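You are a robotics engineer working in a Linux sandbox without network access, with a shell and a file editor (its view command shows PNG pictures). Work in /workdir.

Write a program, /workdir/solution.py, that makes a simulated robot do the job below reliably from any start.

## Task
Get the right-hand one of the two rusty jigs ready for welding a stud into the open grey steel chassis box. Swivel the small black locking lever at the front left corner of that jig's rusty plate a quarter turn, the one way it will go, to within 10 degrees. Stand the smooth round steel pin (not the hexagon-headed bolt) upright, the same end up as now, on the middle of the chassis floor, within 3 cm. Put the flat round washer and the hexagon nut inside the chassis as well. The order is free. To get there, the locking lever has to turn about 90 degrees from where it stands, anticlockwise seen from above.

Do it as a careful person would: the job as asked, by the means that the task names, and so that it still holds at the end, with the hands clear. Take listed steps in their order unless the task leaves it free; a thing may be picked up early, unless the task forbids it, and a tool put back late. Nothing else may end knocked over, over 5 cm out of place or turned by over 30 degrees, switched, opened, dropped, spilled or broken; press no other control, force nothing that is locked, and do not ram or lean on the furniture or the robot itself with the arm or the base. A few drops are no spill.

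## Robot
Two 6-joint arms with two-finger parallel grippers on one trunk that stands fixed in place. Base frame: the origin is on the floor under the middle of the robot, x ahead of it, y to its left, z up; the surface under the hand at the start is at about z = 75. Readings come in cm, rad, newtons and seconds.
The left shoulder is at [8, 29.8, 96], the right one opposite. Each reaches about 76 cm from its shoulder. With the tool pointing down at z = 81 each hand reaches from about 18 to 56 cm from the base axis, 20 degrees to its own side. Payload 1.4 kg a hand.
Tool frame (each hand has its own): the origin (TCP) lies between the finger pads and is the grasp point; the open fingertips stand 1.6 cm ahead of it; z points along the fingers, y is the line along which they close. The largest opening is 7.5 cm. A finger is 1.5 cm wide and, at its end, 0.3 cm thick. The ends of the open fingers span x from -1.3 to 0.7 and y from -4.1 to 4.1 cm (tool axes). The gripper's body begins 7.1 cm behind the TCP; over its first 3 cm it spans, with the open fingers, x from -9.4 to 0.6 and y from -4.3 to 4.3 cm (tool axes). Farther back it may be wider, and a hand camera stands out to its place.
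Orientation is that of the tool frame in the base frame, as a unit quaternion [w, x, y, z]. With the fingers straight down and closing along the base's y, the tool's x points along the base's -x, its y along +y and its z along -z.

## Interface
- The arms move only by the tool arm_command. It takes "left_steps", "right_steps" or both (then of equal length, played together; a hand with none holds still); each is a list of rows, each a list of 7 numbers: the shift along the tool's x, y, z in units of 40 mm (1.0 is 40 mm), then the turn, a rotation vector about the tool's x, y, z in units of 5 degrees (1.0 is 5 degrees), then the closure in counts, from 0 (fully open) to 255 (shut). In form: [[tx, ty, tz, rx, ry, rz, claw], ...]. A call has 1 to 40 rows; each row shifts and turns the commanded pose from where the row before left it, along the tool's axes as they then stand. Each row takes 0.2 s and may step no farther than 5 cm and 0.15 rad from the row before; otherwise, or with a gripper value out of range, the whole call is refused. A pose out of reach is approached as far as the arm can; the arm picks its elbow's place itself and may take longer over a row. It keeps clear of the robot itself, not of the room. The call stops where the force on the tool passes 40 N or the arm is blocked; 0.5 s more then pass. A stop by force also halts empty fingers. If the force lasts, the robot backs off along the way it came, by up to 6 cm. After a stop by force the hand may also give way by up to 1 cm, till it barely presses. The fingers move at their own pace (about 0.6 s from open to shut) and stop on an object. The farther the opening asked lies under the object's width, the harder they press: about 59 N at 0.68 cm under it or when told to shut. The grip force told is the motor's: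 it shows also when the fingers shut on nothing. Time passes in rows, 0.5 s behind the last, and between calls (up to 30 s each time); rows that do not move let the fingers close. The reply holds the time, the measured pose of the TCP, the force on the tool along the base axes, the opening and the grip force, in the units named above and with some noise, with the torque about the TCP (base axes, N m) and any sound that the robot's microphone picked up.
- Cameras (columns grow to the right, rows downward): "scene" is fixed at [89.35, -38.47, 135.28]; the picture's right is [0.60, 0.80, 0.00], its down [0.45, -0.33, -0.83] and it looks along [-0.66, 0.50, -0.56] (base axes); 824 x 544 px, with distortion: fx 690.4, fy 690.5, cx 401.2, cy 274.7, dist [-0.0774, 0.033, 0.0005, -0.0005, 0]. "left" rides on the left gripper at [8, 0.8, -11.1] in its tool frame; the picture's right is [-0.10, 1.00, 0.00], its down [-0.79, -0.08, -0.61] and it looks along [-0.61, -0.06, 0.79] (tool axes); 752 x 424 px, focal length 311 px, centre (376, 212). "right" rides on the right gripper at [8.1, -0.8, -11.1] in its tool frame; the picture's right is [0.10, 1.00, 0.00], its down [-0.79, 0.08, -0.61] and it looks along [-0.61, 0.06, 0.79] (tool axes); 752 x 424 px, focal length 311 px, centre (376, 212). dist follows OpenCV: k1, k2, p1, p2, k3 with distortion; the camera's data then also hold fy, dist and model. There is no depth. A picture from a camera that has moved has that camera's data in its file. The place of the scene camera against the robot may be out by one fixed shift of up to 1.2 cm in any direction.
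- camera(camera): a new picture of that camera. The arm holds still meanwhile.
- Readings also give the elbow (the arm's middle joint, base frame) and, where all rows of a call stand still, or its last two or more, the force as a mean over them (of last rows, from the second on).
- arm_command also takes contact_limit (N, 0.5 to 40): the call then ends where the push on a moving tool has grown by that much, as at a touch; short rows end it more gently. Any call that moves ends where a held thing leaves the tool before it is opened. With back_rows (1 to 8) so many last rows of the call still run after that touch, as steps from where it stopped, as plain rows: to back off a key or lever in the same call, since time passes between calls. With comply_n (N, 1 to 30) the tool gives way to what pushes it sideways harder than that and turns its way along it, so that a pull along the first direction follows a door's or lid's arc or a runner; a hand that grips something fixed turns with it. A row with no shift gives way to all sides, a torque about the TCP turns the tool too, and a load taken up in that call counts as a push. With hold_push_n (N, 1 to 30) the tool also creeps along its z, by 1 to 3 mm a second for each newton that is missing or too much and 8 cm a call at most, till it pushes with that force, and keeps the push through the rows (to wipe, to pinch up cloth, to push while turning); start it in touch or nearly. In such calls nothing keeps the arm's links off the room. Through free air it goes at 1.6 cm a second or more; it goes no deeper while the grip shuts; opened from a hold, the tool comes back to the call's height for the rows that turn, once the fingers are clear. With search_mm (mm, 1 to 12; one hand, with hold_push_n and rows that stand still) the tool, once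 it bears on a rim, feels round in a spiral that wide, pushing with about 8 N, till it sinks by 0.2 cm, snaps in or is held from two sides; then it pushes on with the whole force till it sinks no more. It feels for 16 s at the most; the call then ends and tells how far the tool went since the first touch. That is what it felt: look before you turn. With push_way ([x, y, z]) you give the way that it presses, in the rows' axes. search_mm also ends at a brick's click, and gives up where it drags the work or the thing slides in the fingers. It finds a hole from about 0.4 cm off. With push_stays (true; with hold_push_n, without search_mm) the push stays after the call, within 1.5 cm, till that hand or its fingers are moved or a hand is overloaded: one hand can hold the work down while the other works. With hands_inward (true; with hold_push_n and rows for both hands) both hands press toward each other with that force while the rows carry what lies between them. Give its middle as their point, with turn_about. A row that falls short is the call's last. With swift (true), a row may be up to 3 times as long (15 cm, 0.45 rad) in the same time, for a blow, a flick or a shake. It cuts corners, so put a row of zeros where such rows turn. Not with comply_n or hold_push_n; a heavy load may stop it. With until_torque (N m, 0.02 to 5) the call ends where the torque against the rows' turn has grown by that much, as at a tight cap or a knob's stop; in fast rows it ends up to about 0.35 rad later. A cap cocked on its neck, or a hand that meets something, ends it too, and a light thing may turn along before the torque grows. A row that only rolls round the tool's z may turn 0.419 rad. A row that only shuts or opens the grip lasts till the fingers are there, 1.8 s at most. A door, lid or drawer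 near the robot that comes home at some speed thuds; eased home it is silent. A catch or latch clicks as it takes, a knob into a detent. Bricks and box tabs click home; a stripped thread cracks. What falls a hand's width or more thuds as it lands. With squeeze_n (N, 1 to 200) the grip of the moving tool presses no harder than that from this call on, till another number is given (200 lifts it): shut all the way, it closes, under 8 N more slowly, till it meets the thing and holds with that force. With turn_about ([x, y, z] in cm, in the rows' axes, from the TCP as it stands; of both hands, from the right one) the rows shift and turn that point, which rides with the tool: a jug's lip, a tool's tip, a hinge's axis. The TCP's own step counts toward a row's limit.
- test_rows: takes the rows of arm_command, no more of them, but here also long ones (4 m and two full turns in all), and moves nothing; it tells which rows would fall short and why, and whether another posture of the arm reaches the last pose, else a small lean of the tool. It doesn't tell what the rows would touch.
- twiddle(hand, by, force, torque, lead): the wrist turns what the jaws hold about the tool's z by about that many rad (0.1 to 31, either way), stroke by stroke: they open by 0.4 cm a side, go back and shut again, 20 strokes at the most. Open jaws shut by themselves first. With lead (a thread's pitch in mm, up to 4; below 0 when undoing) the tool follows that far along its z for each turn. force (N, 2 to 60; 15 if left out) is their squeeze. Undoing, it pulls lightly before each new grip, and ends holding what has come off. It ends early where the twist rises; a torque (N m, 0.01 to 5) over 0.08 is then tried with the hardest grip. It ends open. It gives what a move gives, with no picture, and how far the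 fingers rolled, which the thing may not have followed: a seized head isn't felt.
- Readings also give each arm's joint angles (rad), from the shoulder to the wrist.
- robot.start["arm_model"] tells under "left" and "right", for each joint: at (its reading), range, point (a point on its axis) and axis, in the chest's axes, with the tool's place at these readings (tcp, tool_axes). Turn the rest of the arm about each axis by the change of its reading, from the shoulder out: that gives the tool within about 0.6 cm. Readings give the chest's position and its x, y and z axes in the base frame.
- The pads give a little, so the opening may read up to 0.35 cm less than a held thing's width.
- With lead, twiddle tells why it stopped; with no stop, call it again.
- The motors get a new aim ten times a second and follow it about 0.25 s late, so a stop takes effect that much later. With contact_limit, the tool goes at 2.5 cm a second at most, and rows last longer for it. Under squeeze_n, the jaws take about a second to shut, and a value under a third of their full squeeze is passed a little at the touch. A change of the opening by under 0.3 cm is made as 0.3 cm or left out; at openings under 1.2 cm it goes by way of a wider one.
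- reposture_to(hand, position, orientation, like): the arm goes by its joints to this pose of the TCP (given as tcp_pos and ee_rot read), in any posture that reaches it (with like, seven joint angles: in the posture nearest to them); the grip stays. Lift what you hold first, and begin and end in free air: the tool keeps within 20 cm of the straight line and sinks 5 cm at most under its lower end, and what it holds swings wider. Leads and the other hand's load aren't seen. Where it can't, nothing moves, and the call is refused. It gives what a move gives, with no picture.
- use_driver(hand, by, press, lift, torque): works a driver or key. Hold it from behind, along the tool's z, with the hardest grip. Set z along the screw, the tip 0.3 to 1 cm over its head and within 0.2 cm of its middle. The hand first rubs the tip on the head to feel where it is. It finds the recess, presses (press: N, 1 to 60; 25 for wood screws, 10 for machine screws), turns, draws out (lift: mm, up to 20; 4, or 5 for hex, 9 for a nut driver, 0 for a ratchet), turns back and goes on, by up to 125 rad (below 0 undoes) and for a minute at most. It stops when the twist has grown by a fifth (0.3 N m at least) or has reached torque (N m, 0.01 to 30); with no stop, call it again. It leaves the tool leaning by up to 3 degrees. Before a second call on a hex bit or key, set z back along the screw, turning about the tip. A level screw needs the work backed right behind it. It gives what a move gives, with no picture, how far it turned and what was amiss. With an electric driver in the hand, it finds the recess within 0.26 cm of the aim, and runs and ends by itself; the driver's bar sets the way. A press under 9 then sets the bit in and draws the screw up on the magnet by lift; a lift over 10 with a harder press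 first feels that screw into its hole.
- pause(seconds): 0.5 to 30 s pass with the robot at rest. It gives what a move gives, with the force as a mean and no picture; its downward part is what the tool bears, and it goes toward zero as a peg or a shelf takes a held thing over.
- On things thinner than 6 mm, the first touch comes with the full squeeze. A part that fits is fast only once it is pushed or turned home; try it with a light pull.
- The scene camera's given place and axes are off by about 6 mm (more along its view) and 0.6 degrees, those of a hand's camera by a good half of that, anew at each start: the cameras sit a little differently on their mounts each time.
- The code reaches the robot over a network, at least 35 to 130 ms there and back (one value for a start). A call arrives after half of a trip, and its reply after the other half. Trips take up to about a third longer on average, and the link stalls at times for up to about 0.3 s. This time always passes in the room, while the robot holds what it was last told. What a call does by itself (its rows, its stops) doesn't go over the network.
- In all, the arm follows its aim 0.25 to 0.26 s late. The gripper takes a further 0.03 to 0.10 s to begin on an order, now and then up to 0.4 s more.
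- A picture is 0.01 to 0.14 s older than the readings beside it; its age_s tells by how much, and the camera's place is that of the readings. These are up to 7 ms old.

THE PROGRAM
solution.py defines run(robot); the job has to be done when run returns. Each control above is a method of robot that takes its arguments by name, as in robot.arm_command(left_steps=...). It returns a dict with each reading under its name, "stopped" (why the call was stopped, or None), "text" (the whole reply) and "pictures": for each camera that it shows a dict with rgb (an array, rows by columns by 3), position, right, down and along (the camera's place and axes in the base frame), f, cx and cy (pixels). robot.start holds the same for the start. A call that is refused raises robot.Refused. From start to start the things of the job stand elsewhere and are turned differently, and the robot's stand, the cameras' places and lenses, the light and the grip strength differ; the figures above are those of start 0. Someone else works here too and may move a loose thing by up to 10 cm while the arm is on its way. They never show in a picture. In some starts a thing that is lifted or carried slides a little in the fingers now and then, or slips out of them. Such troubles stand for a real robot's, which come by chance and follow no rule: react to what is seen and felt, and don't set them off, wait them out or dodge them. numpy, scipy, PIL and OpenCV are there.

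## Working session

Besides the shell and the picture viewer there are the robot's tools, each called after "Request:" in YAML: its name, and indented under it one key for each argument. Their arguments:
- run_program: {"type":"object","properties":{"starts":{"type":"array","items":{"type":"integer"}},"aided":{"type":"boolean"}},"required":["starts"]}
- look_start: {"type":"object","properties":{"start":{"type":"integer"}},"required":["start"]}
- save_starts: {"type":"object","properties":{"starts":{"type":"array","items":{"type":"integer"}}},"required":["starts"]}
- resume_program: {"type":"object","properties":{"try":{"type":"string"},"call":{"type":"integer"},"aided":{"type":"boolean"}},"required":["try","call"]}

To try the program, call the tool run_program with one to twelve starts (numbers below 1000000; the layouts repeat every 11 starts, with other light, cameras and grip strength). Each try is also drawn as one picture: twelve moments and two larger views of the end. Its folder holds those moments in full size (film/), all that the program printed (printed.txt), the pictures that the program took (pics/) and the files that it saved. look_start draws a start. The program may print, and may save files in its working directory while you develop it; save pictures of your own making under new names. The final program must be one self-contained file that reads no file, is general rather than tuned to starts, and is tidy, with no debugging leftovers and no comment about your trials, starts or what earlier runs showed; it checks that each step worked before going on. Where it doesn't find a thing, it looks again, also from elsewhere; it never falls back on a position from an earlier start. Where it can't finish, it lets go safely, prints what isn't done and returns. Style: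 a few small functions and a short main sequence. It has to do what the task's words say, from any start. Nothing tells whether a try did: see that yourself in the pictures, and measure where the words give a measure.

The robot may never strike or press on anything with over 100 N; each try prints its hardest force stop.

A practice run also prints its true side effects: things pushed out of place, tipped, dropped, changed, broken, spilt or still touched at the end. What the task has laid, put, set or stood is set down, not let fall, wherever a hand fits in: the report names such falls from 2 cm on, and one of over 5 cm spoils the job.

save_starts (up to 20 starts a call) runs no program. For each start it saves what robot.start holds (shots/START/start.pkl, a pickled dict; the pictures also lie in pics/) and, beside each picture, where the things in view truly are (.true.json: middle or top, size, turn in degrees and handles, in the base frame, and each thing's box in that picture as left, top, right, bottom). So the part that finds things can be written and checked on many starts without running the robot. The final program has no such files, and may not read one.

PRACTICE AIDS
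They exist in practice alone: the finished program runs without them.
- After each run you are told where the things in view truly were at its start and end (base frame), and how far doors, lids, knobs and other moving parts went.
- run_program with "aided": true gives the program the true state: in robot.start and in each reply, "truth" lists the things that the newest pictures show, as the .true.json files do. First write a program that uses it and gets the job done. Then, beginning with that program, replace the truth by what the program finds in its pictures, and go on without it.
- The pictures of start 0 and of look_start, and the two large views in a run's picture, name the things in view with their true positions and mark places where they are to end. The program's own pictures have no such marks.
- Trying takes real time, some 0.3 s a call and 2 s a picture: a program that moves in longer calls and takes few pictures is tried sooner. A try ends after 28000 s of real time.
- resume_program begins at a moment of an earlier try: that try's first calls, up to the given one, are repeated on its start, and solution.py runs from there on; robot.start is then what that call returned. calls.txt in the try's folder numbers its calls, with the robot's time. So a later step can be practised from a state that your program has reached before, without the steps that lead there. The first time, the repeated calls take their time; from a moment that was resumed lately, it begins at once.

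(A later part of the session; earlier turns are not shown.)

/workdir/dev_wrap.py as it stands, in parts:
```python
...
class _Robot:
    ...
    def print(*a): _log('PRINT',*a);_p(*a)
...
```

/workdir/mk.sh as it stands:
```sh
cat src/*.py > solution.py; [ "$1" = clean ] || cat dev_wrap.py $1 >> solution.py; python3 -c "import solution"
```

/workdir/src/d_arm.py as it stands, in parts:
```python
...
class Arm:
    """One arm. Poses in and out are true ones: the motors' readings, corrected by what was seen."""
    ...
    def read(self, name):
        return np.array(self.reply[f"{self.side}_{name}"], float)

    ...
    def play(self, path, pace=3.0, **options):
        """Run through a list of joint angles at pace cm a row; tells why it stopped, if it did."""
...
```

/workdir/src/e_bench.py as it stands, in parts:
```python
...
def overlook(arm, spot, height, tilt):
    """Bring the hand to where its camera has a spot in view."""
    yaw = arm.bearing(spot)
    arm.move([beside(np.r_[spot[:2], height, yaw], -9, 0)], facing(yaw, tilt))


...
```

```bash
cd /workdir && wc src/*.py && cat src/e_bench.py src/f_job.py && cat dev_wrap.py
```

```text
   34   188  1191 src/a_head.py
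   61   553  3319 src/b_shapes.py
   98   729  5429 src/c_see.py
  148   824  7202 src/d_arm.py
  107   685  5227 src/e_bench.py
  173  1052  7705 src/f_job.py
  621  4031 30073 total
# ---- The bench

# Blocks to keep clear of, as (x from, x to, y from, y to, top).
JIG_BLOCKS = [(-1, 40, -38, 11.7, 0), (-2.6, 40, 2.7, 17.2, -4.1), (-2.6, 40, -43, -31, -4.1),   # plates
              (-1.3, 1.3, -1.3, 1.3, 3.2), (0.2, 4.9, 1.5, 2, 6.9), (6, 7, -8, -7, 4.5),         # post, stops
              (-2.3, 3.3, -24.3, -23.4, 5), (1.4, 4, -31, -24.8, 3),
              (-11, -6, -9, -7, -3), (-6, 6, -9, -7, 2.3), (-11, 0, 26, 28.5, -4.3),             # leads
              (8, 18, 4.4, 12, 13), (5, 20, -38, -31, 11.7), (-7.5, 5.5, 31.7, 55, 3.6)]         # clamps, pedal
WALLS = [(-7.8, -7, -16.8, 16.8, 6.7), (7.5, 7.8, -16.8, 16.8, 9),
         (-7.8, 7.8, 16.5, 16.8, 9), (-7.8, 7.8, -16.8, -16.5, 9)]
TRUNK = [(-15, 15.5, -43, 43, 86.7)]
BULK = {"pin": (-0.9, 0.9, -0.9, 0.9, 5.8), "nut": (-0.9, 0.9, -0.9, 0.9, 0.9), "washer": (-1.2, 1.2, -1.2, 1.2, 0.3)}
LEAST_MATCH = {"washer": 0.55, "nut": 0.45, "pin": 0.38}


def within(pose, points):
    """Points of the base frame in a thing's own axes."""
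    return (points - pose[:3]) @ spin(UP * pose[3])


def overlook(arm, spot, height, tilt):
    """Bring the hand to where its camera has a spot in view."""
    yaw = arm.bearing(spot)
    arm.move([beside(np.r_[spot[:2], height, yaw], -9, 0)], facing(yaw, tilt))


class Bench:
    """Where the jig, its lever, the chassis and the loose things are, as seen from all round."""

    def __init__(self, robot, arms, sidestep):
        views = []
        for arm in arms:
            for y in (0.3 * arm.base[1], 0.8 * arm.base[1]):
                arm.move([(21, y + sidestep, TRAVEL)], facing(0, 0))
                views.append(arm.look())
            arm.park()
        everywhere = grid((35, 8, PLATE, 0), (15, 22, 1, 0), 0.5)
        sightings = [find([view], [JIG], everywhere, (0.3, 0.3, 0.3, 0)) for view in views]
        sightings = [pose for pose, match in sightings if match > 0.4]
        if not sightings:
            raise Trouble("the jig is not to be seen")
        self.jig = np.r_[np.median(sightings, 0)[:2], PLATE, 0]
        views.append(View(robot.camera(camera="scene")["pictures"]["scene"]))
        views[-1].level(0.04, False)
        self.marks = moved(JIG, np.eye(3), self.jig[:3])
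        for view in views:
            view.align(self.marks, 3)
        self.find_chassis(views, beside(self.jig, 15, -13), 0)
        self.marks += moved(CHASSIS, spin(UP * self.chassis[3]), self.chassis[:3])
        for arm in arms:
            overlook(arm, self.chassis, TRAVEL, 0)
            views.append(arm.look(self.marks))
            arm.park()
        self.find_lever(views)
        self.find_things(views)

    def find_chassis(self, views, near, rise):
        tries = [grid((*near, yaw), (11, 11, rise, 0), 0.5) for yaw in np.arange(-0.6, 0.61, 0.05)]
        pose, match = find(views, [CHASSIS], np.concatenate(tries), (0.3, 0.3, 0.3 * rise, 0.02))
        if match < 0.35:
            raise Trouble("the chassis is not to be seen")
        self.chassis = pose

    def find_lever(self, views):
        self.lever, _ = find(views, [HANDLE], grid(self.jig + (0, 0, 0, 2.36), (0, 0, 0, 1), 0.02), (0, 0, 0, 0.02))

    def find_things(self, views):
        tries = grid(self.jig + (8, -3, 0, 0), (19, 42, 0, 0), 0.3)
        tries[:, 2] = self.ground(tries[:, :3])
        tries[:, 3] = np.random.default_rng(0).uniform(0, np.pi / 3, len(tries))
        self.things = {}
        for name, least in LEAST_MATCH.items():
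            pose, match = find(views, SHAPES[name], tries, (0.15, 0.15, 0.03, 0.3))
            if match > least:
                self.things[name] = pose
                tries = tries[np.linalg.norm(tries[:, :2] - pose[:2], axis=1) > 1.6]

    def ground(self, points):
        """The height of the surface under each point."""
        x, y, _ = within(self.jig, points).T
        plates = [(x > x0) & (x < x1) & (y > y0) & (y < y1) for x0, x1, y0, y1, _ in JIG_BLOCKS[:3]]
        return np.select([self.inside(points), *plates], [FLOOR, *(PLATE + b[4] for b in JIG_BLOCKS[:3])], TABLE)

    def inside(self, points):
        return (abs(within(self.chassis, points)[..., :2]) < (7.6, 16.6)).all(-1)

    def room(self, points, name, foot):
        """How far the points stay from everything that rises above the height foot, but for one thing."""
        groups = [(self.jig, JIG_BLOCKS), (self.chassis, WALLS), (self.lever, [(0, 3.7, -0.4, 0.4, 3.1)]),
                  (np.zeros(4), TRUNK)] + [(pose, [BULK[n]]) for n, pose in self.things.items() if n != name]
        gaps = []
        for pose, blocks in groups:
            x, y, z = within(pose, points).T
            gaps += [np.max([x0 - x, x - x1, y0 - y, y - y1, z - top], 0).min()
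                     for x0, x1, y0, y1, top in blocks if pose[2] + top > foot + 0.15]
        return min(gaps)

    def done(self):
        """The parts of the job that the pictures show as done."""
        done = {name for name, pose in self.things.items() if self.inside(pose[:3])}
        if "pin" in done and np.linalg.norm(self.things["pin"][:2] - self.chassis[:2]) > 2.3:
            done.remove("pin")
        if abs(self.lever[3] - np.pi) < np.radians(6):
            done.add("lever")
        return done


# ---- The job

STEPS = ("pin", "nut", "washer", "lever")
# How each thing is held: its width, the height of the grip above its foot, that point in the tool's axes.
GRIPS = {"pin": (1.6, 5.3, (-0.3, 0, 0.5)), "nut": (1.6, 0, (-0.15, 0, 1.6)), "washer": (2.4, 0, (-0.15, 0, 1.6))}
SQUEEZE = {"pin": 40, "nut": 30, "washer": 25}
# A finger along the tool's z: how far back its x reaches, and its thickness.
FINGER = [(1.6, -0.4, 0.3), (0.8, -1.2, 0.5), (0, -1.8, 0.7), (-1.5, -2.9, 1), (-3.3, -4.3, 1.6),
          (-4.8, -6.3, 2.3), (-6.3, -9.4, 2.3)]
BODY = np.r_[grid((-4.4, 0, -7.1), (5, 4.5, 0), 1.1), grid((8.7, 0, -12), (2, 2, 2), 2),
             grid((-5, 0, -14), (7, 3.5, 0), 3.5)]
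TILTS = np.radians(np.arange(0, 41, 5))


def hand(gap):
    """Points all over the hand, in the tool's axes."""
    return np.r_[BODY, [(0, 0, 1.6)], [(x, side * (gap / 2 + out), z) for z, back, thick in FINGER
                        for x in np.linspace(back, 0.6, 6) for out in (0, thick) for side in (1, -1)]]


def tcp_for(name, pose, axes):
    _, height, point = GRIPS[name]
    return pose[:3] + UP * height - axes @ point


def stance(arm, bench, name, pose, tilts, flats=False):
    """The best way for an arm to hold a thing at a pose, as (merit, yaw, tilt)."""
    points, bearing, ways = hand(GRIPS[name][0] + 1.3), arm.bearing(pose), []
    for yaw in bearing + np.radians(np.arange(-95, 96, 5)):
        for tilt in tilts:
            axes = facing(yaw, tilt)
            room = bench.room(tcp_for(name, pose, axes) + points @ axes.T, name, pose[2])
            askew = flats * abs(np.sin(3 * (yaw - pose[3])))
            ways.append((-4 * np.exp(-room / 0.5) - 0.6 * askew - 0.3 * abs(yaw - bearing) - tilt
                         - 0.02 * np.linalg.norm(pose[:2] - arm.base[:2]), yaw, tilt))
    for merit, yaw, tilt in sorted(ways, reverse=True):
        axes = facing(yaw, tilt)
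        if merit > -8 and all(arm.solve(tcp_for(name, pose, axes) + UP * z, axes, 0.1) is not None for z in (0, 2)):
            return merit, yaw, tilt
    return -np.inf, 0, 0


def sight(arm, bench, name, pose, rise):
    """Find a thing anew from close by, within rise of the height it was thought to have."""
    view = arm.look(bench.marks if rise else None)
    pose, match = find([view], SHAPES[name], grid(pose, (0.9, 0.9, rise, 0.3), 0.15), (0.1, 0.1, rise / 3, 0.1))
    if match < (0.45 if rise else 0.25):
        raise Trouble(f"the {name} is no longer where it was")
    return pose


def straddle(arm, bench, name, pose, axes):
    """Set the fingertips on the ground on both sides of a flat thing."""
    for _ in range(4):
        if not arm.sink(tcp_for(name, pose, axes), axes, 1.2):
            raise Trouble(f"there is no ground beside the {name}")
        ground = arm.pose()[0][2] - tcp_for(name, pose, axes)[2]
        pose = sight(arm, bench, name, pose + (0, 0, ground, 0), 0)
        if (abs((arm.pose()[0] - tcp_for(name, pose, axes)) @ axes) < (0.15, 0.35, 1)).all():
            return
        arm.move([tcp_for(name, pose, axes) + 1.5 * UP], axes)
    raise Trouble(f"the fingers do not get round the {name}")


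def pick(arm, bench, name, axes):
    """Close in on a thing, finding it anew on the way down, and grip it."""
    width, pose = GRIPS[name][0], bench.things[name]
    arm.move([(*tcp_for(name, pose, axes)[:2], TRAVEL)], axes)
    for height, arm.gap in ((11, WIDE_OPEN), (3, width + 1.3)):
        arm.settle(tcp_for(name, pose, axes) + UP * height, axes, 0.1 * height)
        pose = sight(arm, bench, name, pose, 0.3)
    if name != "pin":
        straddle(arm, bench, name, pose, axes)
    elif arm.sink(tcp_for(name, pose, axes), axes):
        raise Trouble("something is in the way of the pin")
    arm.grip(0, squeeze_n=SQUEEZE[name])
    check_hold(arm, name)


def check_hold(arm, name):
    if abs(arm.read("opening") - GRIPS[name][0]) > 0.45:
        raise Trouble(f"the {name} is not in the hand")


def put(arm, name, pose, axes):
    """Set the held thing down, let go and lift the hand."""
    tcp = tcp_for(name, pose, axes)
    arm.move([(*tcp[:2], z) for z in np.linspace(arm.pose()[0][2], tcp[2] + 2.5, 4)], axes)
    arm.sink(tcp, axes, 1.5)
    check_hold(arm, name)
    arm.play([(arm.aim + arm.read("joint angles")) / 2])
    for wider in (0.6, 2) if name == "pin" else (0.8,):
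        arm.grip(GRIPS[name][0] + wider)
    arm.rise()


def goal(arm, bench, name, tilts):
    """Where a thing is to go (the pin in the middle, the others clear of it): merit, yaw, tilt, pose."""
    places = [(0, 0)] if name == "pin" else [(-2.5, y) for y in (-11, -7, 7, 11)]
    spots = [np.r_[beside(bench.chassis, x, y, FLOOR - PLATE), 0] for x, y in places]
    return max(((*stance(arm, bench, name, spot, tilts), spot) for spot in spots), key=lambda way: way[0])


def bring(arms, bench, name):
    """Take a thing from where it is into the chassis."""
    if name not in bench.things:
        raise Trouble(f"the {name} is not to be seen")
    ways = []
    for arm in arms:
        least = goal(arm, bench, name, TILTS)[2] + 0.05 if name == "pin" else 0
        ways.append((*stance(arm, bench, name, bench.things[name], TILTS[TILTS >= least], name != "washer"), arm))
    merit, yaw, tilt, arm = max(ways, key=lambda way: way[0])
    tilts = [tilt] if name == "pin" else TILTS
    fit, *end, spot = goal(arm, bench, name, tilts)
    if min(merit, fit) == -np.inf:
        raise Trouble(f"neither hand can bring the {name}")
    pick(arm, bench, name, facing(yaw, tilt))
    height = tcp_for(name, UP * CLEAR, facing(yaw, tilt))[2]
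    arm.rise(height)
    overlook(arm, spot, height, tilt)
    view = arm.look(bench.marks)
    if view.match([CHASSIS], bench.chassis[None]) < 0.35:
        bench.find_chassis([view], bench.chassis[:3], 0)
        fit, *end, spot = goal(arm, bench, name, tilts)
    put(arm, name, spot, facing(*end))
    bench.things[name] = spot
    arm.park()


def turn_lever(arm, bench):
    """Reach behind the handle with the left finger and draw it round to its stop."""
    axes, gap = facing(0, np.radians(20)), 5.0

    def tcp_at(angle):
        behind = beside(np.r_[bench.jig[:3], angle], 2.8, -0.45, 2.67)
        return behind - axes @ (0.6, gap / 2, 0.3)

    arm.move([(*tcp_at(np.pi / 2)[:2], TRAVEL), tcp_at(np.pi / 2) + UP * 7], axes)
    bench.find_lever([arm.look(bench.marks)])
    start, arm.gap = bench.lever[3] - 0.2, gap
    arm.settle(tcp_at(start) + UP * 6, axes, 0.2)
    if arm.sink(tcp_at(start), axes):
        raise Trouble("the finger does not get behind the lever")
    for angle in np.arange(start, np.pi + 0.45, 0.1):
        arm.steer(tcp_at(angle), axes)
        if np.linalg.norm(arm.read("ft_force")) > (12 if angle > np.pi else 25):
            break
    arm.settle(tcp_at(angle - 0.5), axes, 0.3)
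    arm.rise()
    arm.park()


def run(robot):
    arms = [Arm(robot, "left"), Arm(robot, "right")]
    undone, finished, setbacks = STEPS, set(), []
    for sidestep in (0, 4, -4, 2):
        name = None
        try:
            for arm in arms:
                arm.grip(max(arm.gap, 3.5))
                arm.rise()
                arm.park()
            bench = Bench(robot, arms, sidestep)
            undone = [name for name in STEPS if name not in finished & bench.done()]
            if not undone:
                return
            for name in sorted(undone, key=lambda name: setbacks.count(name) // 2):
                turn_lever(arms[0], bench) if name == "lever" else bring(arms, bench, name)
                finished.add(name)
        except (Trouble, robot.Refused) as trouble:
            print(trouble)
            setbacks.append(name)
    print("Not done:", ", ".join(undone))


# ======== development wrapper
import pickle, time, traceback, sys
np.set_printoptions(precision=2, suppress=True, linewidth=220)
_L=[]; _V=[]; _C={'n':0,'truth':None}
def _log(*a): _L.append('%3d '%_C['n']+' '.join(str(round(float(x),2)) if isinstance(x,(float,np.floating)) else str(x) for x in a))
def _name(shape):
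    for k,v in SHAPES.items():
        if v is shape: return k
    for k in ('JIG','CHASSIS','HANDLE','FINGERS'):
        if globals()[k] is shape[0]: return k
    return 'other'
def _wrap(owner,name,after):
    f=owner[name] if isinstance(owner,dict) else getattr(owner,name)
    def g(*a,**k):
        r=f(*a,**k);after(r,*a,**k);return r
    if isinstance(owner,dict): owner[name]=g
    else: setattr(owner,name,g)
def _af(r,views,shape,tries,step,*a,**k):
    _log('find',_name(shape),r[0],r[1],np.array([v.match(shape,r[0][None])[0] for v in views]) if len(views)>1 else '')
    _V.append((_C['n'],_name(shape),shape if _name(shape)=='other' else None,r,[(getattr(v,'_n',0),v.place.copy(),v.axes.copy()) for v in views]))
_wrap(globals(),'find',_af)
_wrap(View,'__init__',lambda r,s,p:setattr(s,'_n',_C['n']))
_wrap(View,'align',lambda r,s,m,*a:_log('align',r,s.match([m],np.zeros((1,4)))[0]))
_wrap(Arm,'look',lambda r,s,*a,**k:_log('look',s.side,'tcp',s.pose()[0],'shift',s.shift,'twist',Rotation.from_matrix(s.twist).as_rotvec(degrees=True)))
_wrap(Arm,'steer',lambda r,s,tcp,axes,*a,**k:_log('  steer',np.array(tcp),'off',s.pose()[0]-tcp,Rotation.from_matrix(s.pose()[1]@axes.T).as_rotvec(degrees=True).round(1),'F',s.read('ft_force')))
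_wrap(Arm,'sink',lambda r,s,*a,**k:_log('sink',r))
_wrap(Arm,'grip',lambda r,s,g,**k:_log('grip',float(g),'->',s.read('opening'),s.read('finger_force'),s.pose()[0]))
_wrap(globals(),'stance',lambda r,arm,b,n,p,*a,**k:_log('stance',arm.side,n,p,r[0],np.degrees(r[1:3])))
_J=[]
_pl=Arm.play
def _play(s,path,*a,**k):
    a0,q0=s.aim,s.read('joint angles');r=_pl(s,path,*a,**k);_J.append((_C['n'],s.side,a0,q0,s.aim,s.read('joint angles'),s.read('ft_force')))
    if sys._getframe(1).f_code.co_name=='sink': _log('  press',s.pose()[0],s.read('ft_force'))
    return r
Arm.play=_play
def truthposes(truth):
    T={t['name']:t for t in truth[::-1] if t.get('centre',[0,0])[1]>-60};o={}
    if 'locking lever' in T: p=T['locking lever']['pivot'];o['jig']=np.array([p[0],p[1],80,0.])
    for n,k in (('steel chassis','chassis'),('stop pin','pin'),('nut','nut'),('washer','washer'),('bolt','bolt')):
        if n in T:
            t=T[n];c=t['centre'];o[k]=np.array([c[0],c[1],t['foot_top_z'][0],np.radians(t.get('yaw',0)+(90 if k=='chassis' else 0))])
    return o
def quick(robot,sides=(0,1)):
    arms=[Arm(robot,'left'),Arm(robot,'right')];T=truthposes(robot.start['truth'])
    b=Bench.__new__(Bench);b.jig=T['jig'];b.chassis=T['chassis'];b.lever=b.jig+(0,0,0,np.pi/2);b.things={k:T[k] for k in SHAPES if k in T}
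    b.marks=moved(JIG,np.eye(3),b.jig[:3])+moved(CHASSIS,spin(UP*b.chassis[3]),b.chassis[:3])
    for a in arms: a.rise();a.park()
    for i in sides: a=arms[i];a.move([(21,.3*a.base[1],TRAVEL)],facing(0,0));a.look(b.marks);a.park()
    return arms,b
_run=run
class _Robot:
    def __init__(s,r): s.r=r;s.start=r.start;s.Refused=r.Refused
    def __getattr__(s,k):
        def g(**a):
            _C['n']+=1;r=getattr(s.r,k)(**a)
            if r.get('stopped'): _log('STOPPED',r['stopped'])
            for l in r['text'].split('\n'):
                if 'sound' in l or 'heard' in l: _log('TEXT',l)
            if k=='camera' and r.get('truth'):
                T={t['name']:t for t in r['truth'][::-1]}
                for n in('stop pin','nut','washer','locking lever','steel chassis','bolt'):
                    if n in T:
                        t=T[n];d=str({q:t[q] for q in t if q in('centre','yaw','now','foot_top_z','tilt','up','size')})
                        if _C.get(n)!=d and t.get('centre',[0,0])[1]>-60: _C[n]=d;_log('TRUTH',n,d)
            return r
        return g
def run(robot):
    global print
    import builtins;_p=builtins.print
    def print(*a): _log('PRINT',*a);_p(*a)
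    t=time.time()
    try: _run(_Robot(robot))
    except Exception: print(traceback.format_exc())
    _log('real',time.time()-t)
    open('log.txt','w').write('\n'.join(_L)+'\n');pickle.dump((_V,_J),open('finds.pkl','wb'))
```

```bash
cd /workdir && cat H.py cr.py fl.py t16.py; ls runs; ls runs/008_start2 runs/008_start2/film; cat shots/0/pics/000_scene.true.json | head -c 5000
```

```text
import glob,pickle,time,sys
exec(''.join(open(f).read()+'\n' for f in sorted(glob.glob('/workdir/src/*.py'))))
np.set_printoptions(precision=2,suppress=True,linewidth=200)
def truthposes(truth):
    T={t['name']:t for t in truth[::-1]};o={}
    if 'locking lever' in T: p=T['locking lever']['pivot'];o['jig']=np.array([p[0],p[1],80,0.])
    for n,k in (('steel chassis','chassis'),('stop pin','pin'),('nut','nut'),('washer','washer'),('bolt','bolt')):
        if n in T:
            t=T[n];c=t['centre'];o[k]=np.array([c[0],c[1],t['foot_top_z'][0],np.radians(t.get('yaw',0)+(90 if k=='chassis' else 0))])
    return o
def full(view,items):
    im=view.rgb[...,::-1].copy()
    for model,pose in items:
        u,d,vis=view.trace(model,np.array([pose]))
        for p in u[0][vis[0]]:
            if abs(p)<2000: cv2.circle(im,(int(p.real*16),int(p.imag*16)),14,(0,0,255),-1,16,4)
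    return im
def crop(view,model,pose,S=200,pad=1.4):
    u,d,vis=view.trace(model,np.array([pose]));u=u[0][vis[0]];u=np.c_[u.real,u.imag];c=(u.min(0)+u.max(0))/2;s=int(min(np.ptp(u,axis=0).max()*pad+8,400))
    c=np.clip(c,0,900)
    im=cv2.resize(cv2.getRectSubPix(view.rgb[...,::-1].copy(),(s,s),tuple(map(float,c))),(S,S),interpolation=cv2.INTER_CUBIC)
    for p in (u-c)*S/s+(S-1)/2:
        if abs(p).max()<2000: cv2.circle(im,tuple((p*16).astype(int)),12,(0,0,255),-1,16,4)
    return im
def sheet(ims,cols,out,scale=1):
    h=max(i.shape[0] for i in ims);w=max(i.shape[1] for i in ims)
    M=np.zeros(((len(ims)+cols-1)//cols*h,cols*w,3),np.uint8)
    for k,i in enumerate(ims): M[k//cols*h:k//cols*h+i.shape[0],k%cols*w:k%cols*w+i.shape[1]]=i
    cv2.imwrite(out,cv2.resize(M,None,fx=scale,fy=scale,interpolation=cv2.INTER_AREA))
def picmap(d):
    calls=[int(l.split()[0]) for l in open(d+'/calls.txt') if l.strip().endswith('camera')]
    fs=sorted((f for f in glob.glob(d+'/pics/*.png') if not f.split('/')[-1].startswith('000')),key=lambda f:int(f.split('/')[-1].split('_')[0]))
    return dict(zip(calls[len(calls)-len(fs):],fs))
import json
def loadpic(f):
    c=json.load(open(f[:-4]+'.json'));c['rgb']=cv2.imread(f)[...,::-1].copy();return c
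from H import *
ims=[]
for n in sys.argv[1:]:
    if '/' in n: d=n;M=picmap(d);continue
    f=M[int(n)];im=cv2.resize(cv2.imread(f)[90:250,296:456],None,fx=2.2,fy=2.2,interpolation=cv2.INTER_CUBIC)
    cv2.putText(im,d.split('/')[1]+' '+n,(4,14),0,.5,(0,255,255));ims.append(im)
sheet(ims,4 if len(ims)>6 or len(ims)==4 else min(3,len(ims)),'v/m.png')
from H import *
ims=[]
for n in sys.argv[1:]:
    if '/' in n: d=n;M=picmap(d);continue
    im=cv2.imread(M[int(n)]);cv2.putText(im,d.split('/')[1]+' '+n,(4,14),0,.5,(0,255,255));ims.append(im if im.shape[0]>500 else im[:300])
sheet(ims,min(2,len(ims)),'v/m.png')
from H import *
import json
class R: pass
for n in (0,1,2,3,4,6,7,8,9,10):
    st=pickle.load(open(f'shots/{n}/start.pkl','rb'));r=R();r.start=st
    tr=[]
    for f in glob.glob(f'shots/{n}/pics/*.true.json'):
        d=json.load(open(f));tr+=d if isinstance(d,list) else d['things']
    tr=[t for t in tr if t.get('centre',[0,0])[1]>-60]
    T=truthposes(tr);arms=[Arm(r,s) for s in('left','right')]
    b=Bench.__new__(Bench);b.jig=T['jig'];b.chassis=T['chassis'];b.lever=b.jig+(0,0,0,np.pi/2);b.things={k:T[k] for k in SHAPES if k in T}
    for name in ('pin','nut','washer'):
        if name not in b.things: continue
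        o=[];t0=time.time()
        for arm in arms:
            g=stance(arm,b,name,goal(arm,b,name),TILTS)
            least=g[2]+.05 if name=='pin' else 0
            m,y,t=stance(arm,b,name,b.things[name],TILTS[TILTS>=least],name!='washer');ax=facing(y,t)
            room=b.room(tcp_for(name,b.things[name],ax)+hand(GRIPS[name][0]+1.3)@ax.T,name,75)
            o.append('%s m%.1f yaw %.0f tilt %.0f room %.1f askew %.0f put(%.1f %.0f %.0f)'%(arm.side,m,np.degrees(y),np.degrees(t),room,(np.degrees(y-b.things[name][3])+30)%60-30,g[0],*np.degrees(g[1:])))
        print(n,name,(b.things[name]-b.jig)[:2],*o,'%.1fs'%(time.time()-t0))
        b.things[name]=goal(arms[0],b,name)
002_start2
003_start0
003_start2
004_start1
004_start4
004_start7
004_start8
004_start9
005_start0
006_start1
006_start3
006_start6
007_start6
008_start0
008_start1
008_start10
008_start2
008_start3
008_start4
008_start6
008_start7
008_start8
008_start9
009_start9
010_start9
runs/008_start2:
calls.txt
film
film.png
finds.pkl
log.txt
pics
printed.txt
solution.py

runs/008_start2/film:
00_0s.png
01_26s.png
02_49s.png
03_79s.png
04_104s.png
05_135s.png
06_168s.png
07_215s.png
08_258s.png
09_314s.png
10_392s.png
11_451s.png
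{"time_s": 0.0, "things": [{"name": "locking lever", "centre": [34.8, 13.1, 82.6], "moves": "turns", "axis": [0.0, 0.0, 1.0], "pivot": [34.8, 12.3, 80.0], "now": 0.0, "shut_open": [0.0, 90.0], "box": [455, 282, 477, 299]}, {"name": "stop pin", "centre": [29.0, 9.2, 77.9], "size": [1.9, 1.6, 5.8], "yaw": 123.0, "tilt": 0, "foot_top_z": [75.0, 80.8], "box": [409, 288, 423, 326]}, {"name": "steel chassis", "centre": [49.5, -1.5, 84.6], "size": [33.5, 15.5, 9.2], "yaw": -90.0, "tilt": 0, "foot_top_z": [80.0, 89.2], "box": [277, 283, 621, 538]}, {"name": "washer", "centre": [28.9, 35.1, 75.1], "size": [2.4, 2.4, 0.3], "yaw": -120.0, "tilt": 0, "foot_top_z": [75.0, 75.3], "box": [535, 259, 551, 269]}, {"name": "nut", "centre": [26.5, 21.3, 75.4], "size": [1.9, 1.6, 0.8], "yaw": 113.0, "tilt": 0, "foot_top_z": [75.0, 75.8], "box": [462, 281, 474, 288]}, {"name": "right swing clamp arm", "centre": [47.6, -22.4, 90.5], "moves": "turns", "axis": [0.0, 0.0, -1.0], "pivot": [51.6, -22.4, 80.0], "now": 0.0, "shut_open": [0.0, 90.0], "box": [240, 389, 302, 466]}, {"name": "right swing clamp rod", "centre": [51.6, -22.4, 87.3], "moves": "slides", "axis": [0.0, 0.0, -1.0], "now": 0.0, "shut_open": [0.0, 1.2], "box": [277, 459, 299, 484]}, {"name": "air tube offcut", "centre": [44.2, -38.8, 75.3], "size": [7.9, 10.9, 0.8], "yaw": -90.0, "tilt": 0, "foot_top_z": [74.9, 75.7], "box": [119, 537, 131, 560]}, {"name": "start box lead", "centre": [26.5, -31.0, 74.4], "corners": [[47.8, -44.1, 77.0], [10.0, -23.5, 65.0], [10.0, -23.5, 65.0], [47.8, -44.1, 77.0]], "top_z": 77.0, "box": [88, 447, 164, 561]}, {"name": "steel strip", "centre": [55.4, -36.7, 75.1], "size": [6.0, 1.8, 0.3], "yaw": -72.0, "tilt": 0, "foot_top_z": [75.0, 75.3]}, {"name": "red start button", "centre": [51.1, -49.2, 82.8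], "handles": [[51.1, -49.2, 83.3]], "moves": "slides", "axis": [0.0, 0.0, -1.0], "now": -0.0, "shut_open": [0.0, 0.4]}, {"name": "left swing clamp arm", "centre": [48.5, 20.0, 91.7], "moves": "turns", "axis": [0.0, 0.0, -1.0], "pivot": [46.2, 20.0, 80.0], "now": 0.0, "shut_open": [0.0, 90.0], "box": [563, 237, 624, 283]}, {"name": "start button box", "centre": [50.4, -48.5, 78.9], "size": [9.6, 7.0, 7.9], "yaw": -48.0, "tilt": 0, "foot_top_z": [75.0, 82.9]}, {"name": "left swing clamp rod", "centre": [46.2, 20.0, 87.5], "moves": "slides", "axis": [0.0, 0.0, -1.0], "now": 0.0, "shut_open": [0.0, 3.0], "box": [565, 259, 581, 285]}, {"name": "bolt", "centre": [28.0, -6.2, 75.9], "size": [5.8, 2.0, 1.7], "yaw": -90.0, "tilt": 0, "foot_top_z": [75.0, 76.7], "box": [316, 346, 340, 365]}, {"name": "foot switch", "centre": [33.6, 54.6, 79.3], "size": [21.2, 13.3, 8.6], "yaw": -90.0, "tilt": 0, "foot_top_z": [75.0, 83.6], "box": [578, 173, 722, 273]}]}
```

View /workdir/start0/pics/000_scene.png

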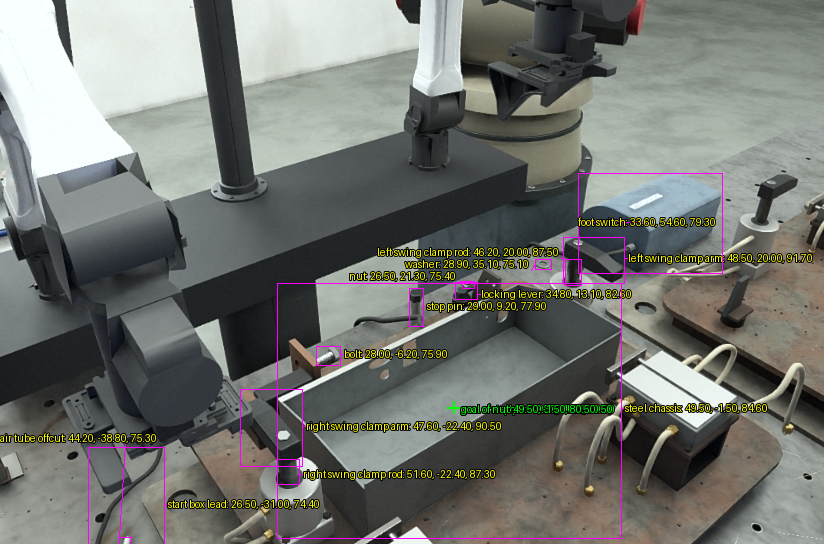

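```bash
cd /workdir && for d in runs/005_start0 runs/006_start* runs/007_start6 runs/008_start*; do echo "== $d"; grep -E "grip 0.0|STOPPED|PRINT|TEXT" $d/log.txt | cut -c1-170; done; cat x1.py
```

```text
== runs/005_start0
 37 grip 0.0 -> 1.6 28.3 [28.15  8.34 80.84]
 70 grip 0.0 -> 1.54 25.9 [25.64 21.78 76.42]
100 grip 0.0 -> 2.24 27.2 [28.16 34.47 77.13]
104 STOPPED stopped in row 16 (left hand): the held thing left the tool; the commanded pose is now the measured one
104 TEXT heard: thud
104 PRINT the left arm was stopped: stopped in row 16 (left hand): the held thing left the tool; the commanded pose is now the measured one
127 PRINT the nut is not to be seen
150 PRINT the nut is not to be seen
150 PRINT Not done: nut, lever
== runs/006_start1
 28 grip 0.0 -> 2.27 10.7 [34.06 28.63 76.79]
 59 PRINT the washer is no longer where it was
== runs/006_start3
 20 grip 0.0 -> 2.34 6.6 [27.23 23.06 76.57]
 53 grip 0.0 -> 2.32 14.0 [27.06 23.43 76.55]
 85 grip 0.0 -> 2.3 26.5 [27.01 23.38 76.64]
118 grip 0.0 -> 2.3 27.1 [27.6  23.08 76.58]
== runs/006_start6
 23 grip 0.0 -> 2.28 11.7 [25.89 28.66 76.44]
 66 grip 0.0 -> 2.28 12.1 [25.76 28.8  76.43]
 70 STOPPED stopped in row 13 (left hand): the held thing left the tool; the commanded pose is now the measured one
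 70 TEXT heard: thud
 70 PRINT the left arm was stopped: stopped in row 13 (left hand): the held thing left the tool; the commanded pose is now the measured one
== runs/007_start6
== runs/008_start0
 35 grip 0.0 -> 1.57 35.2 [27.97  9.7  80.74]
 73 grip 0.0 -> 1.54 28.5 [25.59 21.75 76.71]
104 grip 0.0 -> 2.27 21.4 [28.44 35.85 76.28]
== runs/008_start1
 26 PRINT the pin is no longer where it was
 52 PRINT the pin is no longer where it was
 98 grip 0.0 -> 1.57 26.0 [ 25.16 -13.04  76.57]
129 grip 0.0 -> 2.24 26.2 [33.55 28.62 75.97]
180 PRINT the pin is no longer where it was
206 PRINT the pin is no longer where it was
206 PRINT Not done: pin
== runs/008_start10
 34 grip 0.0 -> 1.57 38.4 [24.63  2.99 81.19]
 52 PRINT the left arm was stopped: out of reach
 79 PRINT the left arm was stopped: out of reach
129 grip 0.0 -> 2.3 23.6 [24.75 29.15 76.33]
182 PRINT the nut is no longer where it was
230 PRINT the nut is no longer where it was
230 PRINT Not done: nut, lever
== runs/008_start2
 35 grip 0.0 -> 1.58 36.2 [28.07 -8.3  80.76]
 82 grip 0.0 -> 1.55 29.7 [27.06 -3.13 76.4 ]
112 grip 0.0 -> 2.26 21.4 [39.43 30.42 76.64]
114 STOPPED stopped in row 16 (left hand): the held thing left the tool; the commanded pose is now the measured one
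114 TEXT heard: thud
114 PRINT the left arm was stopped: stopped in row 16 (left hand): the held thing left the tool; the commanded pose is now the measured one
137 PRINT neither hand can bring the washer
197 PRINT neither hand can bring the washer
220 PRINT neither hand can bring the washer
220 PRINT Not done: washer
== runs/008_start3
 37 grip 0.0 -> 1.6 33.3 [31.59 -5.08 80.64]
 82 grip 0.0 -> 1.55 26.9 [27.56 10.63 76.5 ]
122 grip 0.0 -> 2.3 22.0 [27.16 23.22 76.53]
== runs/008_start4
 35 grip 0.0 -> 1.56 34.4 [ 30.78 -16.82  80.84]
 77 grip 0.0 -> 1.56 25.5 [24.89 15.54 76.53]
115 grip 0.0 -> 2.24 22.2 [28.9  19.02 76.45]
== runs/008_start6
 36 grip 0.0 -> 1.59 34.3 [27.85 15.08 80.59]
 78 grip 0.0 -> 1.56 27.0 [26.83 19.52 76.62]
117 grip 0.0 -> 2.25 21.6 [25.71 28.42 76.37]
== runs/008_start7
 26 PRINT the pin is no longer where it was
 52 PRINT the pin is no longer where it was
105 grip 0.0 -> 1.56 30.0 [29.77  6.04 76.47]
133 grip 0.0 -> 2.24 26.2 [26.43 26.05 76.68]
188 PRINT the pin is no longer where it was
214 PRINT the pin is no longer where it was
214 PRINT Not done: pin
== runs/008_start8
 26 PRINT the pin is no longer where it was
 52 PRINT the pin is no longer where it was
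 99 grip 0.0 -> 1.57 31.8 [25.46 24.33 76.36]
129 grip 0.0 -> 2.27 22.1 [37.54 33.71 76.43]
190 grip 0.0 -> 1.58 39.3 [28.6  20.37 81.2 ]
== runs/008_start9
 27 PRINT the right arm was stopped: out of reach
 54 PRINT the right arm was stopped: out of reach
 81 PRINT the left arm was stopped: out of reach
108 PRINT the left arm was stopped: out of reach
108 PRINT Not done: pin, nut, washer, lever
def _run(robot):
    arms,b=quick(robot,(0,));a=arms[0];home=b.things['washer'].copy()
    for x,sq in ((0.1,10),(-0.2,10),(-0.2,30),(0.1,30)):
        GRIPS['washer']=(2.4,0,(x,0,1.6));SQUEEZE['washer']=sq;_log('=====',x,sq)
        m,yaw,tilt=stance(a,b,'washer',home,TILTS);ax=facing(yaw,tilt)
        try:
            pick(a,b,'washer',ax);robot.camera(camera='left')
            for i in range(3): a.move([(*home[:2],85),(*home[:2],95)]*2,ax)
            robot.camera(camera='left');put(a,'washer',home,ax)
        except Trouble as t: print(t);break
    a.gap=7.5;a.rise()
    turn_lever(a,b)grep: runs/007_start6/log.txt: No such file or directory
```

```bash
cd /workdir && tail -30 runs/007_start6/solution.py; cat runs/007_start6/printed.txt | head -50
```

```text
def run(robot):
    print(list(robot.start))
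    for i in range(14):
        r=robot.arm_command(left_steps=[[0,0,.45*(1 if i%2==0 else -1),0,0,0,255]]*7)
        c=robot.camera(camera='left');w=[t for t in c['truth'] if t['name']=='washer']
        print(r['time'],r['left_tcp_pos'],r['left_opening'],r['left_finger_force'],w and (w[0]['centre'],w[0]['tilt']),r['stopped'])
        if r['stopped']: print(r['text']);break
['stopped', 'text', 'time', 'left_tcp_pos', 'left_ee_rot', 'left_ft_force', 'left_wrist_torque', 'left_opening', 'left_finger_force', 'left_joint angles', 'left_elbow', 'right_tcp_pos', 'right_ee_rot', 'right_ft_force', 'right_wrist_torque', 'right_opening', 'right_finger_force', 'right_joint angles', 'right_elbow', 'chest position', 'chest axes', 'taken', 'truth', 'pictures', 'arm_model']
132.2 [25.16, 28.68, 87.69] 2.28 12.0 ([25.4, 28.7, 86.4], 1) None
134.3 [25.56, 28.83, 99.86] 2.28 12.4 ([25.8, 28.7, 98.5], 0) None
136.3 [25.09, 28.75, 87.78] 2.28 12.1 ([25.3, 28.8, 86.4], 1) None
138.3 [25.46, 28.83, 99.78] 2.28 12.5 ([25.7, 28.7, 98.4], 0) None
140.2 [25.32, 28.72, 89.75] 1.47 0.0 ([25.6, 28.7, 75.1], 0) stopped in row 6 (left hand): the held thing left the tool; the commanded pose is now the measured one
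time: 140.2
left_tcp_pos: [25.32, 28.72, 89.75]
left_ee_rot: [-0.011, 0.444, 0.896, -0.022]
left_ft_force: [-2.7, 1.3, 1.3]
left_wrist_torque: [-0.01, 0.03, -0.06]
left_opening: 1.47
left_finger_force: 0.0
left_joint angles: [0.187, -0.093, 0.0, 2.25, 1.018, 1.534, -0.733]
left_elbow: [5.6, 30.08, 122.29]
right_tcp_pos: [20.02, -30.04, 100.06]
right_ee_rot: [0.002, 0.001, 1.0, 0.001]
right_ft_force: [1.2, -0.1, 0.0]
right_wrist_torque: [-0.01, -0.04, 0.01]
right_opening: 7.5
right_finger_force: 0.2
right_joint angles: [-0.003, -0.335, 0.0, 2.019, 1.454, 1.569, -0.002]
right_elbow: [-0.71, -30.01, 120.91]
left joints allow a turn about the tool's z of: [1.222, -3.142]
chest position: [-0.0, 0.01, 95.99]
chest axes: [[1.0, 0.0, 0.0], [0.0, 1.0, 0.0], [0.0, 0.0, 1.0]]
heard: thud
stopped in row 6 (left hand): the held thing left the tool; the commanded pose is now the measured one
```

```bash
cd /workdir && sed -n 108,118p runs/008_start2/calls.txt; grep -nE "^(10[5-9]|11[0-5]) " runs/008_start2/log.txt | cut -c1-200
cat > solution.py <<'E'
def run(robot):
    r=robot.arm_command(left_steps=[[0,0,0,0,0,0,255]]*3,squeeze_n=55)
    for i in range(10):
        r=robot.arm_command(left_steps=[[0,0,.45*(-1 if i%2==0 else .7),0,0,0,255]]*(7 if i<2 else 4))
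        c=robot.camera(camera='left');w=[t for t in c['truth'] if t['name']=='washer']
        print(r['time'],r['left_tcp_pos'],r['left_opening'],r['left_finger_force'],w and (w[0]['centre'],w[0]['tilt']),r['stopped'])
        if r['stopped']: break
E
```

```text
108 215.6 s arm_command
109 216.6 s arm_command
110 217.6 s arm_command
111 217.7 s camera
112 219.7 s arm_command
113 223.3 s arm_command
114 227.6 s arm_command
115 229.0 s arm_command
116 230.2 s arm_command
117 234.4 s arm_command
118 235.6 s arm_command
141:105   steer [39.24 30.4  77.11] off [-0.04  0.03 -0.01] [-0.2  0.1  0.1] F [-0.4  0.3  2.2]
142:106   steer [39.24 30.4  76.9 ] off [-0.03  0.08 -0.03] [ 0.5 -0.1  0.1] F [ 0.2 -0.7  2.4]
143:107   steer [39.24 30.4  76.67] off [-0.03  0.02  0.01] [ 0.1 -0.2  0.1] F [-0.6 -0.2  2.1]
144:108   steer [39.24 30.4  76.48] off [-0.03  0.03  0.19] [ 0.1 -0.2  0.1] F [-1.4 -0.4  2.9]
145:109   press [39.22 30.44 76.66] [-1.1 -0.5  3.8]
146:110   press [39.22 30.41 76.65] [-2.3 -0.1  6.1]
147:110 sink True
148:111 look left tcp [39.22 30.41 76.65] shift [-0.15 -0.35  0.34] twist [3.66 0.77 3.49]
149:111 find washer [39.22 30.67 75.05  0.68] 0.59 
150:112 grip 0.0 -> 2.26 21.4 [39.43 30.42 76.64]
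151:114 STOPPED stopped in row 16 (left hand): the held thing left the tool; the commanded pose is now the measured one
152:114 TEXT heard: thud
153:114 PRINT the left arm was stopped: stopped in row 16 (left hand): the held thing left the tool; the commanded pose is now the measured one
154:115 grip 3.5 -> 3.49 0.2 [39.71 15.49 96.06]
```

Request:
resume_program:
  try: "008_start2"
  call: 112
  aided: true

```text
start 2: the program ran to its end; ended at 237 s after 21 calls; force stops 0; side effects: washer is still touched; picture: runs/011_start2/film.png
truly, at the start (base frame, cm): locking lever middle [34.8, 13.1, 82.6], turned to 0.0 degrees (shut 0.0, open 90.0); stop pin middle [28.5, -8.9, 77.9], turned -62.0 degrees; steel chassis middle [49.5, -1.5, 84.6], turned -90.0 degrees; washer middle [39.1, 31.0, 75.1], turned 103.0 degrees; nut middle [27.4, -2.9, 75.4], turned 147.0 degrees; right swing clamp arm middle [47.6, -22.4, 90.5], turned to 0.0 degrees (shut 0.0, open 90.0); right swing clamp rod middle [51.6, -22.4, 87.3], slid to 0.0 (shut 0.0, open 1.2); air tube offcut middle [44.2, -38.8, 75.3], turned -90.0 degrees; start box lead middle [26.5, -31.0, 74.4]; steel strip middle [55.4, -36.7, 75.1], turned -72.0 degrees; red start button middle [51.1, -49.2, 82.8], slid to -0.0 (shut 0.0, open 0.4); bolt middle [28.0, -15.7, 75.9], turned -90.0 degrees; start button box middle [50.4, -48.5, 78.9], turned -48.0 degrees; left swing clamp arm middle [48.5, 20.0, 91.7], turned to 0.0 degrees (shut 0.0, open 90.0); left swing clamp rod middle [46.2, 20.0, 87.5], slid to 0.0 (shut 0.0, open 3.0); hammer middle [47.8, -72.0, 76.5], turned -105.0 degrees
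truly, at the end (base frame, cm): locking lever middle [34.8, 13.1, 82.6], turned to 0.0 degrees (shut 0.0, open 90.0); stop pin middle [49.6, -1.3, 83.1], turned -36.0 degrees; steel chassis middle [49.5, -1.5, 84.6], turned -90.0 degrees; washer middle [40.0, 31.1, 87.1], turned 104.0 degrees; nut middle [47.3, -8.5, 80.6], turned 63.0 degrees; left swing clamp rod middle [46.2, 20.0, 87.5], slid to 0.0 (shut 0.0, open 3.0); left swing clamp arm middle [48.5, 20.0, 91.7], turned to 0.0 degrees (shut 0.0, open 90.0); rear jig near clamp rod middle [52.9, 52.1, 88.3], slid to 0.0 (shut 0.0, open 2.5); foot switch middle [33.6, 54.6, 79.3], turned -90.0 degrees; start box lead middle [26.5, -31.0, 74.4]; pedal lead middle [25.6, 38.9, 66.1]; bolt middle [28.0, -15.7, 75.9], turned -90.0 degrees; right swing clamp arm middle [47.6, -22.4, 90.5], turned to 0.0 degrees (shut 0.0, open 90.0); used test coupon middle [31.2, -58.0, 116.1], turned -90.0 degrees; right swing clamp rod middle [51.6, -22.4, 87.3], slid to 0.0 (shut 0.0, open 1.2); air tube offcut middle [44.2, -38.8, 75.3], turned -90.0 degrees
truly, parts that move: locking lever turns from 0 (shut) to 90 (open) degrees: 0 at the start, 0 to 0 on the way, 0 at the end; right swing clamp arm turns from 0 (shut) to 90 (open) degrees: 0 at the start, 0 to 0 on the way, 0 at the end; right swing clamp rod slides from 0 (shut) to 12 (open) mm: 0 at the start, 0 to 0 on the way, 0 at the end; red start button slides from 0 (shut) to 4 (open) mm: -0 at the start, -0 to -0 on the way, -0 at the end; left swing clamp arm turns from 0 (shut) to 90 (open) degrees: 0 at the start, 0 to 0 on the way, 0 at the end; left swing clamp rod slides from 0 (shut) to 30 (open) mm: 0 at the start, 0 to 0 on the way, 0 at the end; rear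 jig near clamp rod slides from 0 (shut) to 25 (open) mm: 0 at the start, 0 to 0 on the way, 0 at the end; rear jig near clamp arm turns from 0 (shut) to 90 (open) degrees: 0 at the start, 0 to 0 on the way, 0 at the end
222.9 [39.94, 30.74, 87.45] 2.22 48.6 ([39.7, 31.1, 86.2], 1) None
225.0 [39.68, 30.73, 79.64] 2.22 48.4 ([39.4, 31.0, 78.4], 0) None
226.5 [39.76, 30.69, 85.83] 2.22 49.0 ([39.5, 31.0, 84.6], 2) None
228.0 [39.83, 30.76, 81.77] 2.22 48.5 ([39.6, 31.0, 80.6], 0) None
229.5 [39.92, 30.71, 88.06] 2.22 48.9 ([39.6, 31.0, 86.8], 1) None
231.0 [40.0, 30.73, 84.01] 2.22 48.8 ([39.7, 31.0, 82.8], 0) None
232.5 [40.14, 30.71, 90.14] 2.22 49.0 ([39.9, 31.1, 88.9], 2) None
234.0 [40.14, 30.75, 86.11] 2.22 48.8 ([39.9, 31.1, 84.9], 0) None
235.5 [40.31, 30.73, 92.22] 2.22 48.9 ([40.0, 31.1, 90.9], 2) None
237.0 [40.29, 30.81, 88.3] 2.22 48.6 ([40.0, 31.1, 87.1], 0) None
```

```bash
cd /workdir && grep -nE "stance left washer" runs/008_start2/log.txt | head -12
cat > x2.py <<'E'
def _mk(robot,side):
    a=Arm.__new__(Arm);a.robot,a.side,a.reply=robot,side,robot.start
    a.model={k:np.array(v,float) for k,v in robot.start['arm_model'][side].items()};a.chest=np.array(robot.start['chest position']);a.base=a.chest+a.model['point'][0]
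    a.aim,a.gap=a.read('joint angles'),0;a.shift,a.twist=np.zeros(3),np.eye(3);return a
def _run(robot):
    a=_mk(robot,'left')
    J={j[0]:j for j in pickle.load(open('/workdir/runs/008_start2/finds.pkl','rb'))[1]}
    a.aim=J[112][4]
    a.play([J[113][4]],1.4,squeeze_n=SQ)
    for i in range(3):
        print(a.reply['time'],a.read('opening'),a.read('finger_force'))
        overlook(a,np.array([47,9.5,80.25,0]),95.6,0.0)
        print(a.reply['time'],a.read('opening'),a.read('finger_force'))
        print(a.play([J[113][4]]))
SQ=55
E
sh mk.sh x2.py
```

```text
123: 96 stance left washer [39.15 31.15 75.03  0.5 ] -2.21 [92.01  0.  ]
125: 96 stance left washer [ 47.02 -12.2   80.25   0.  ] -3.43 [-100.82   40.  ]
126: 96 stance left washer [47.01 -8.2  80.25  0.  ] -inf [0. 0.]
127: 96 stance left washer [46.98  5.8  80.25  0.  ] -1.38 [-0.57 10.  ]
128: 96 stance left washer [46.98  9.8  80.25  0.  ] -1.72 [-1.24 10.  ]
179:137 stance left washer [41.63 19.7  79.94  0.86] -inf [0. 0.]
181:137 stance left washer [ 46.71 -12.16  80.25   0.  ] -3.7 [-101.01   40.  ]
182:137 stance left washer [46.71 -8.16 80.25  0.  ] -inf [0. 0.]
183:137 stance left washer [46.72  5.84 80.25  0.  ] -1.47 [-15.68  10.  ]
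184:137 stance left washer [46.72  9.84 80.25  0.  ] -1.72 [-1.34 10.  ]
247:197 stance left washer [41.55 19.79 79.98  0.88] -inf [0. 0.]
249:197 stance left washer [ 46.67 -12.14  80.25   0.  ] -3.84 [-101.02   40.  ]
```

Request:
resume_program:
  try: "008_start2"
  call: 112
  aided: true

```text
start 2: the program ran to its end; ended at 255 s after 7 calls; force stops 0; side effects: washer is still touched; picture: runs/012_start2/film.png
truly, at the start (base frame, cm): locking lever middle [34.8, 13.1, 82.6], turned to 0.0 degrees (shut 0.0, open 90.0); stop pin middle [28.5, -8.9, 77.9], turned -62.0 degrees; steel chassis middle [49.5, -1.5, 84.6], turned -90.0 degrees; washer middle [39.1, 31.0, 75.1], turned 103.0 degrees; nut middle [27.4, -2.9, 75.4], turned 147.0 degrees; right swing clamp arm middle [47.6, -22.4, 90.5], turned to 0.0 degrees (shut 0.0, open 90.0); right swing clamp rod middle [51.6, -22.4, 87.3], slid to 0.0 (shut 0.0, open 1.2); air tube offcut middle [44.2, -38.8, 75.3], turned -90.0 degrees; start box lead middle [26.5, -31.0, 74.4]; steel strip middle [55.4, -36.7, 75.1], turned -72.0 degrees; red start button middle [51.1, -49.2, 82.8], slid to -0.0 (shut 0.0, open 0.4); bolt middle [28.0, -15.7, 75.9], turned -90.0 degrees; start button box middle [50.4, -48.5, 78.9], turned -48.0 degrees; left swing clamp arm middle [48.5, 20.0, 91.7], turned to 0.0 degrees (shut 0.0, open 90.0); left swing clamp rod middle [46.2, 20.0, 87.5], slid to 0.0 (shut 0.0, open 3.0); hammer middle [47.8, -72.0, 76.5], turned -105.0 degrees
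truly, at the end (base frame, cm): locking lever middle [34.8, 13.1, 82.6], turned to 0.0 degrees (shut 0.0, open 90.0); stop pin middle [49.6, -1.3, 83.1], turned -36.0 degrees; steel chassis middle [49.5, -1.5, 84.6], turned -90.0 degrees; washer middle [39.1, 31.0, 93.9], turned 104.0 degrees; nut middle [47.3, -8.5, 80.6], turned 63.0 degrees; left swing clamp arm middle [48.5, 20.0, 91.7], turned to 0.0 degrees (shut 0.0, open 90.0); left swing clamp rod middle [46.2, 20.0, 87.5], slid to 0.0 (shut 0.0, open 3.0); start box lead middle [26.5, -31.0, 74.4]; foot switch middle [33.6, 54.6, 79.3], turned -90.0 degrees; bolt middle [28.0, -15.7, 75.9], turned -90.0 degrees; right swing clamp arm middle [47.6, -22.4, 90.5], turned to 0.0 degrees (shut 0.0, open 90.0); pedal lead middle [25.6, 38.9, 66.1]; used test coupon middle [31.2, -58.0, 116.1], turned -90.0 degrees; right swing clamp rod middle [51.6, -22.4, 87.3], slid to 0.0 (shut 0.0, open 1.2); air tube offcut middle [44.2, -38.8, 75.3], turned -90.0 degrees; red start button middle [51.1, -49.2, 82.8], slid to -0.0 (shut 0.0, open 0.4)
truly, parts that move: locking lever turns from 0 (shut) to 90 (open) degrees: 0 at the start, 0 to 0 on the way, 0 at the end; right swing clamp arm turns from 0 (shut) to 90 (open) degrees: 0 at the start, 0 to 0 on the way, 0 at the end; right swing clamp rod slides from 0 (shut) to 12 (open) mm: 0 at the start, 0 to 0 on the way, 0 at the end; red start button slides from 0 (shut) to 4 (open) mm: -0 at the start, -0 to -0 on the way, -0 at the end; left swing clamp arm turns from 0 (shut) to 90 (open) degrees: 0 at the start, 0 to 0 on the way, 0 at the end; left swing clamp rod slides from 0 (shut) to 30 (open) mm: 0 at the start, 0 to 0 on the way, 0 at the end
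225.1 2.22 49.0
230.1 2.22 49.3
None
235.1 2.22 49.2
240.1 2.22 48.7
None
245.1 2.22 49.1
250.1 2.22 48.7
None
```

```bash
cd /workdir && sed -i 's/^SQ=55/SQ=25/' x2.py && sh mk.sh x2.py
```

```text
(no output)
```

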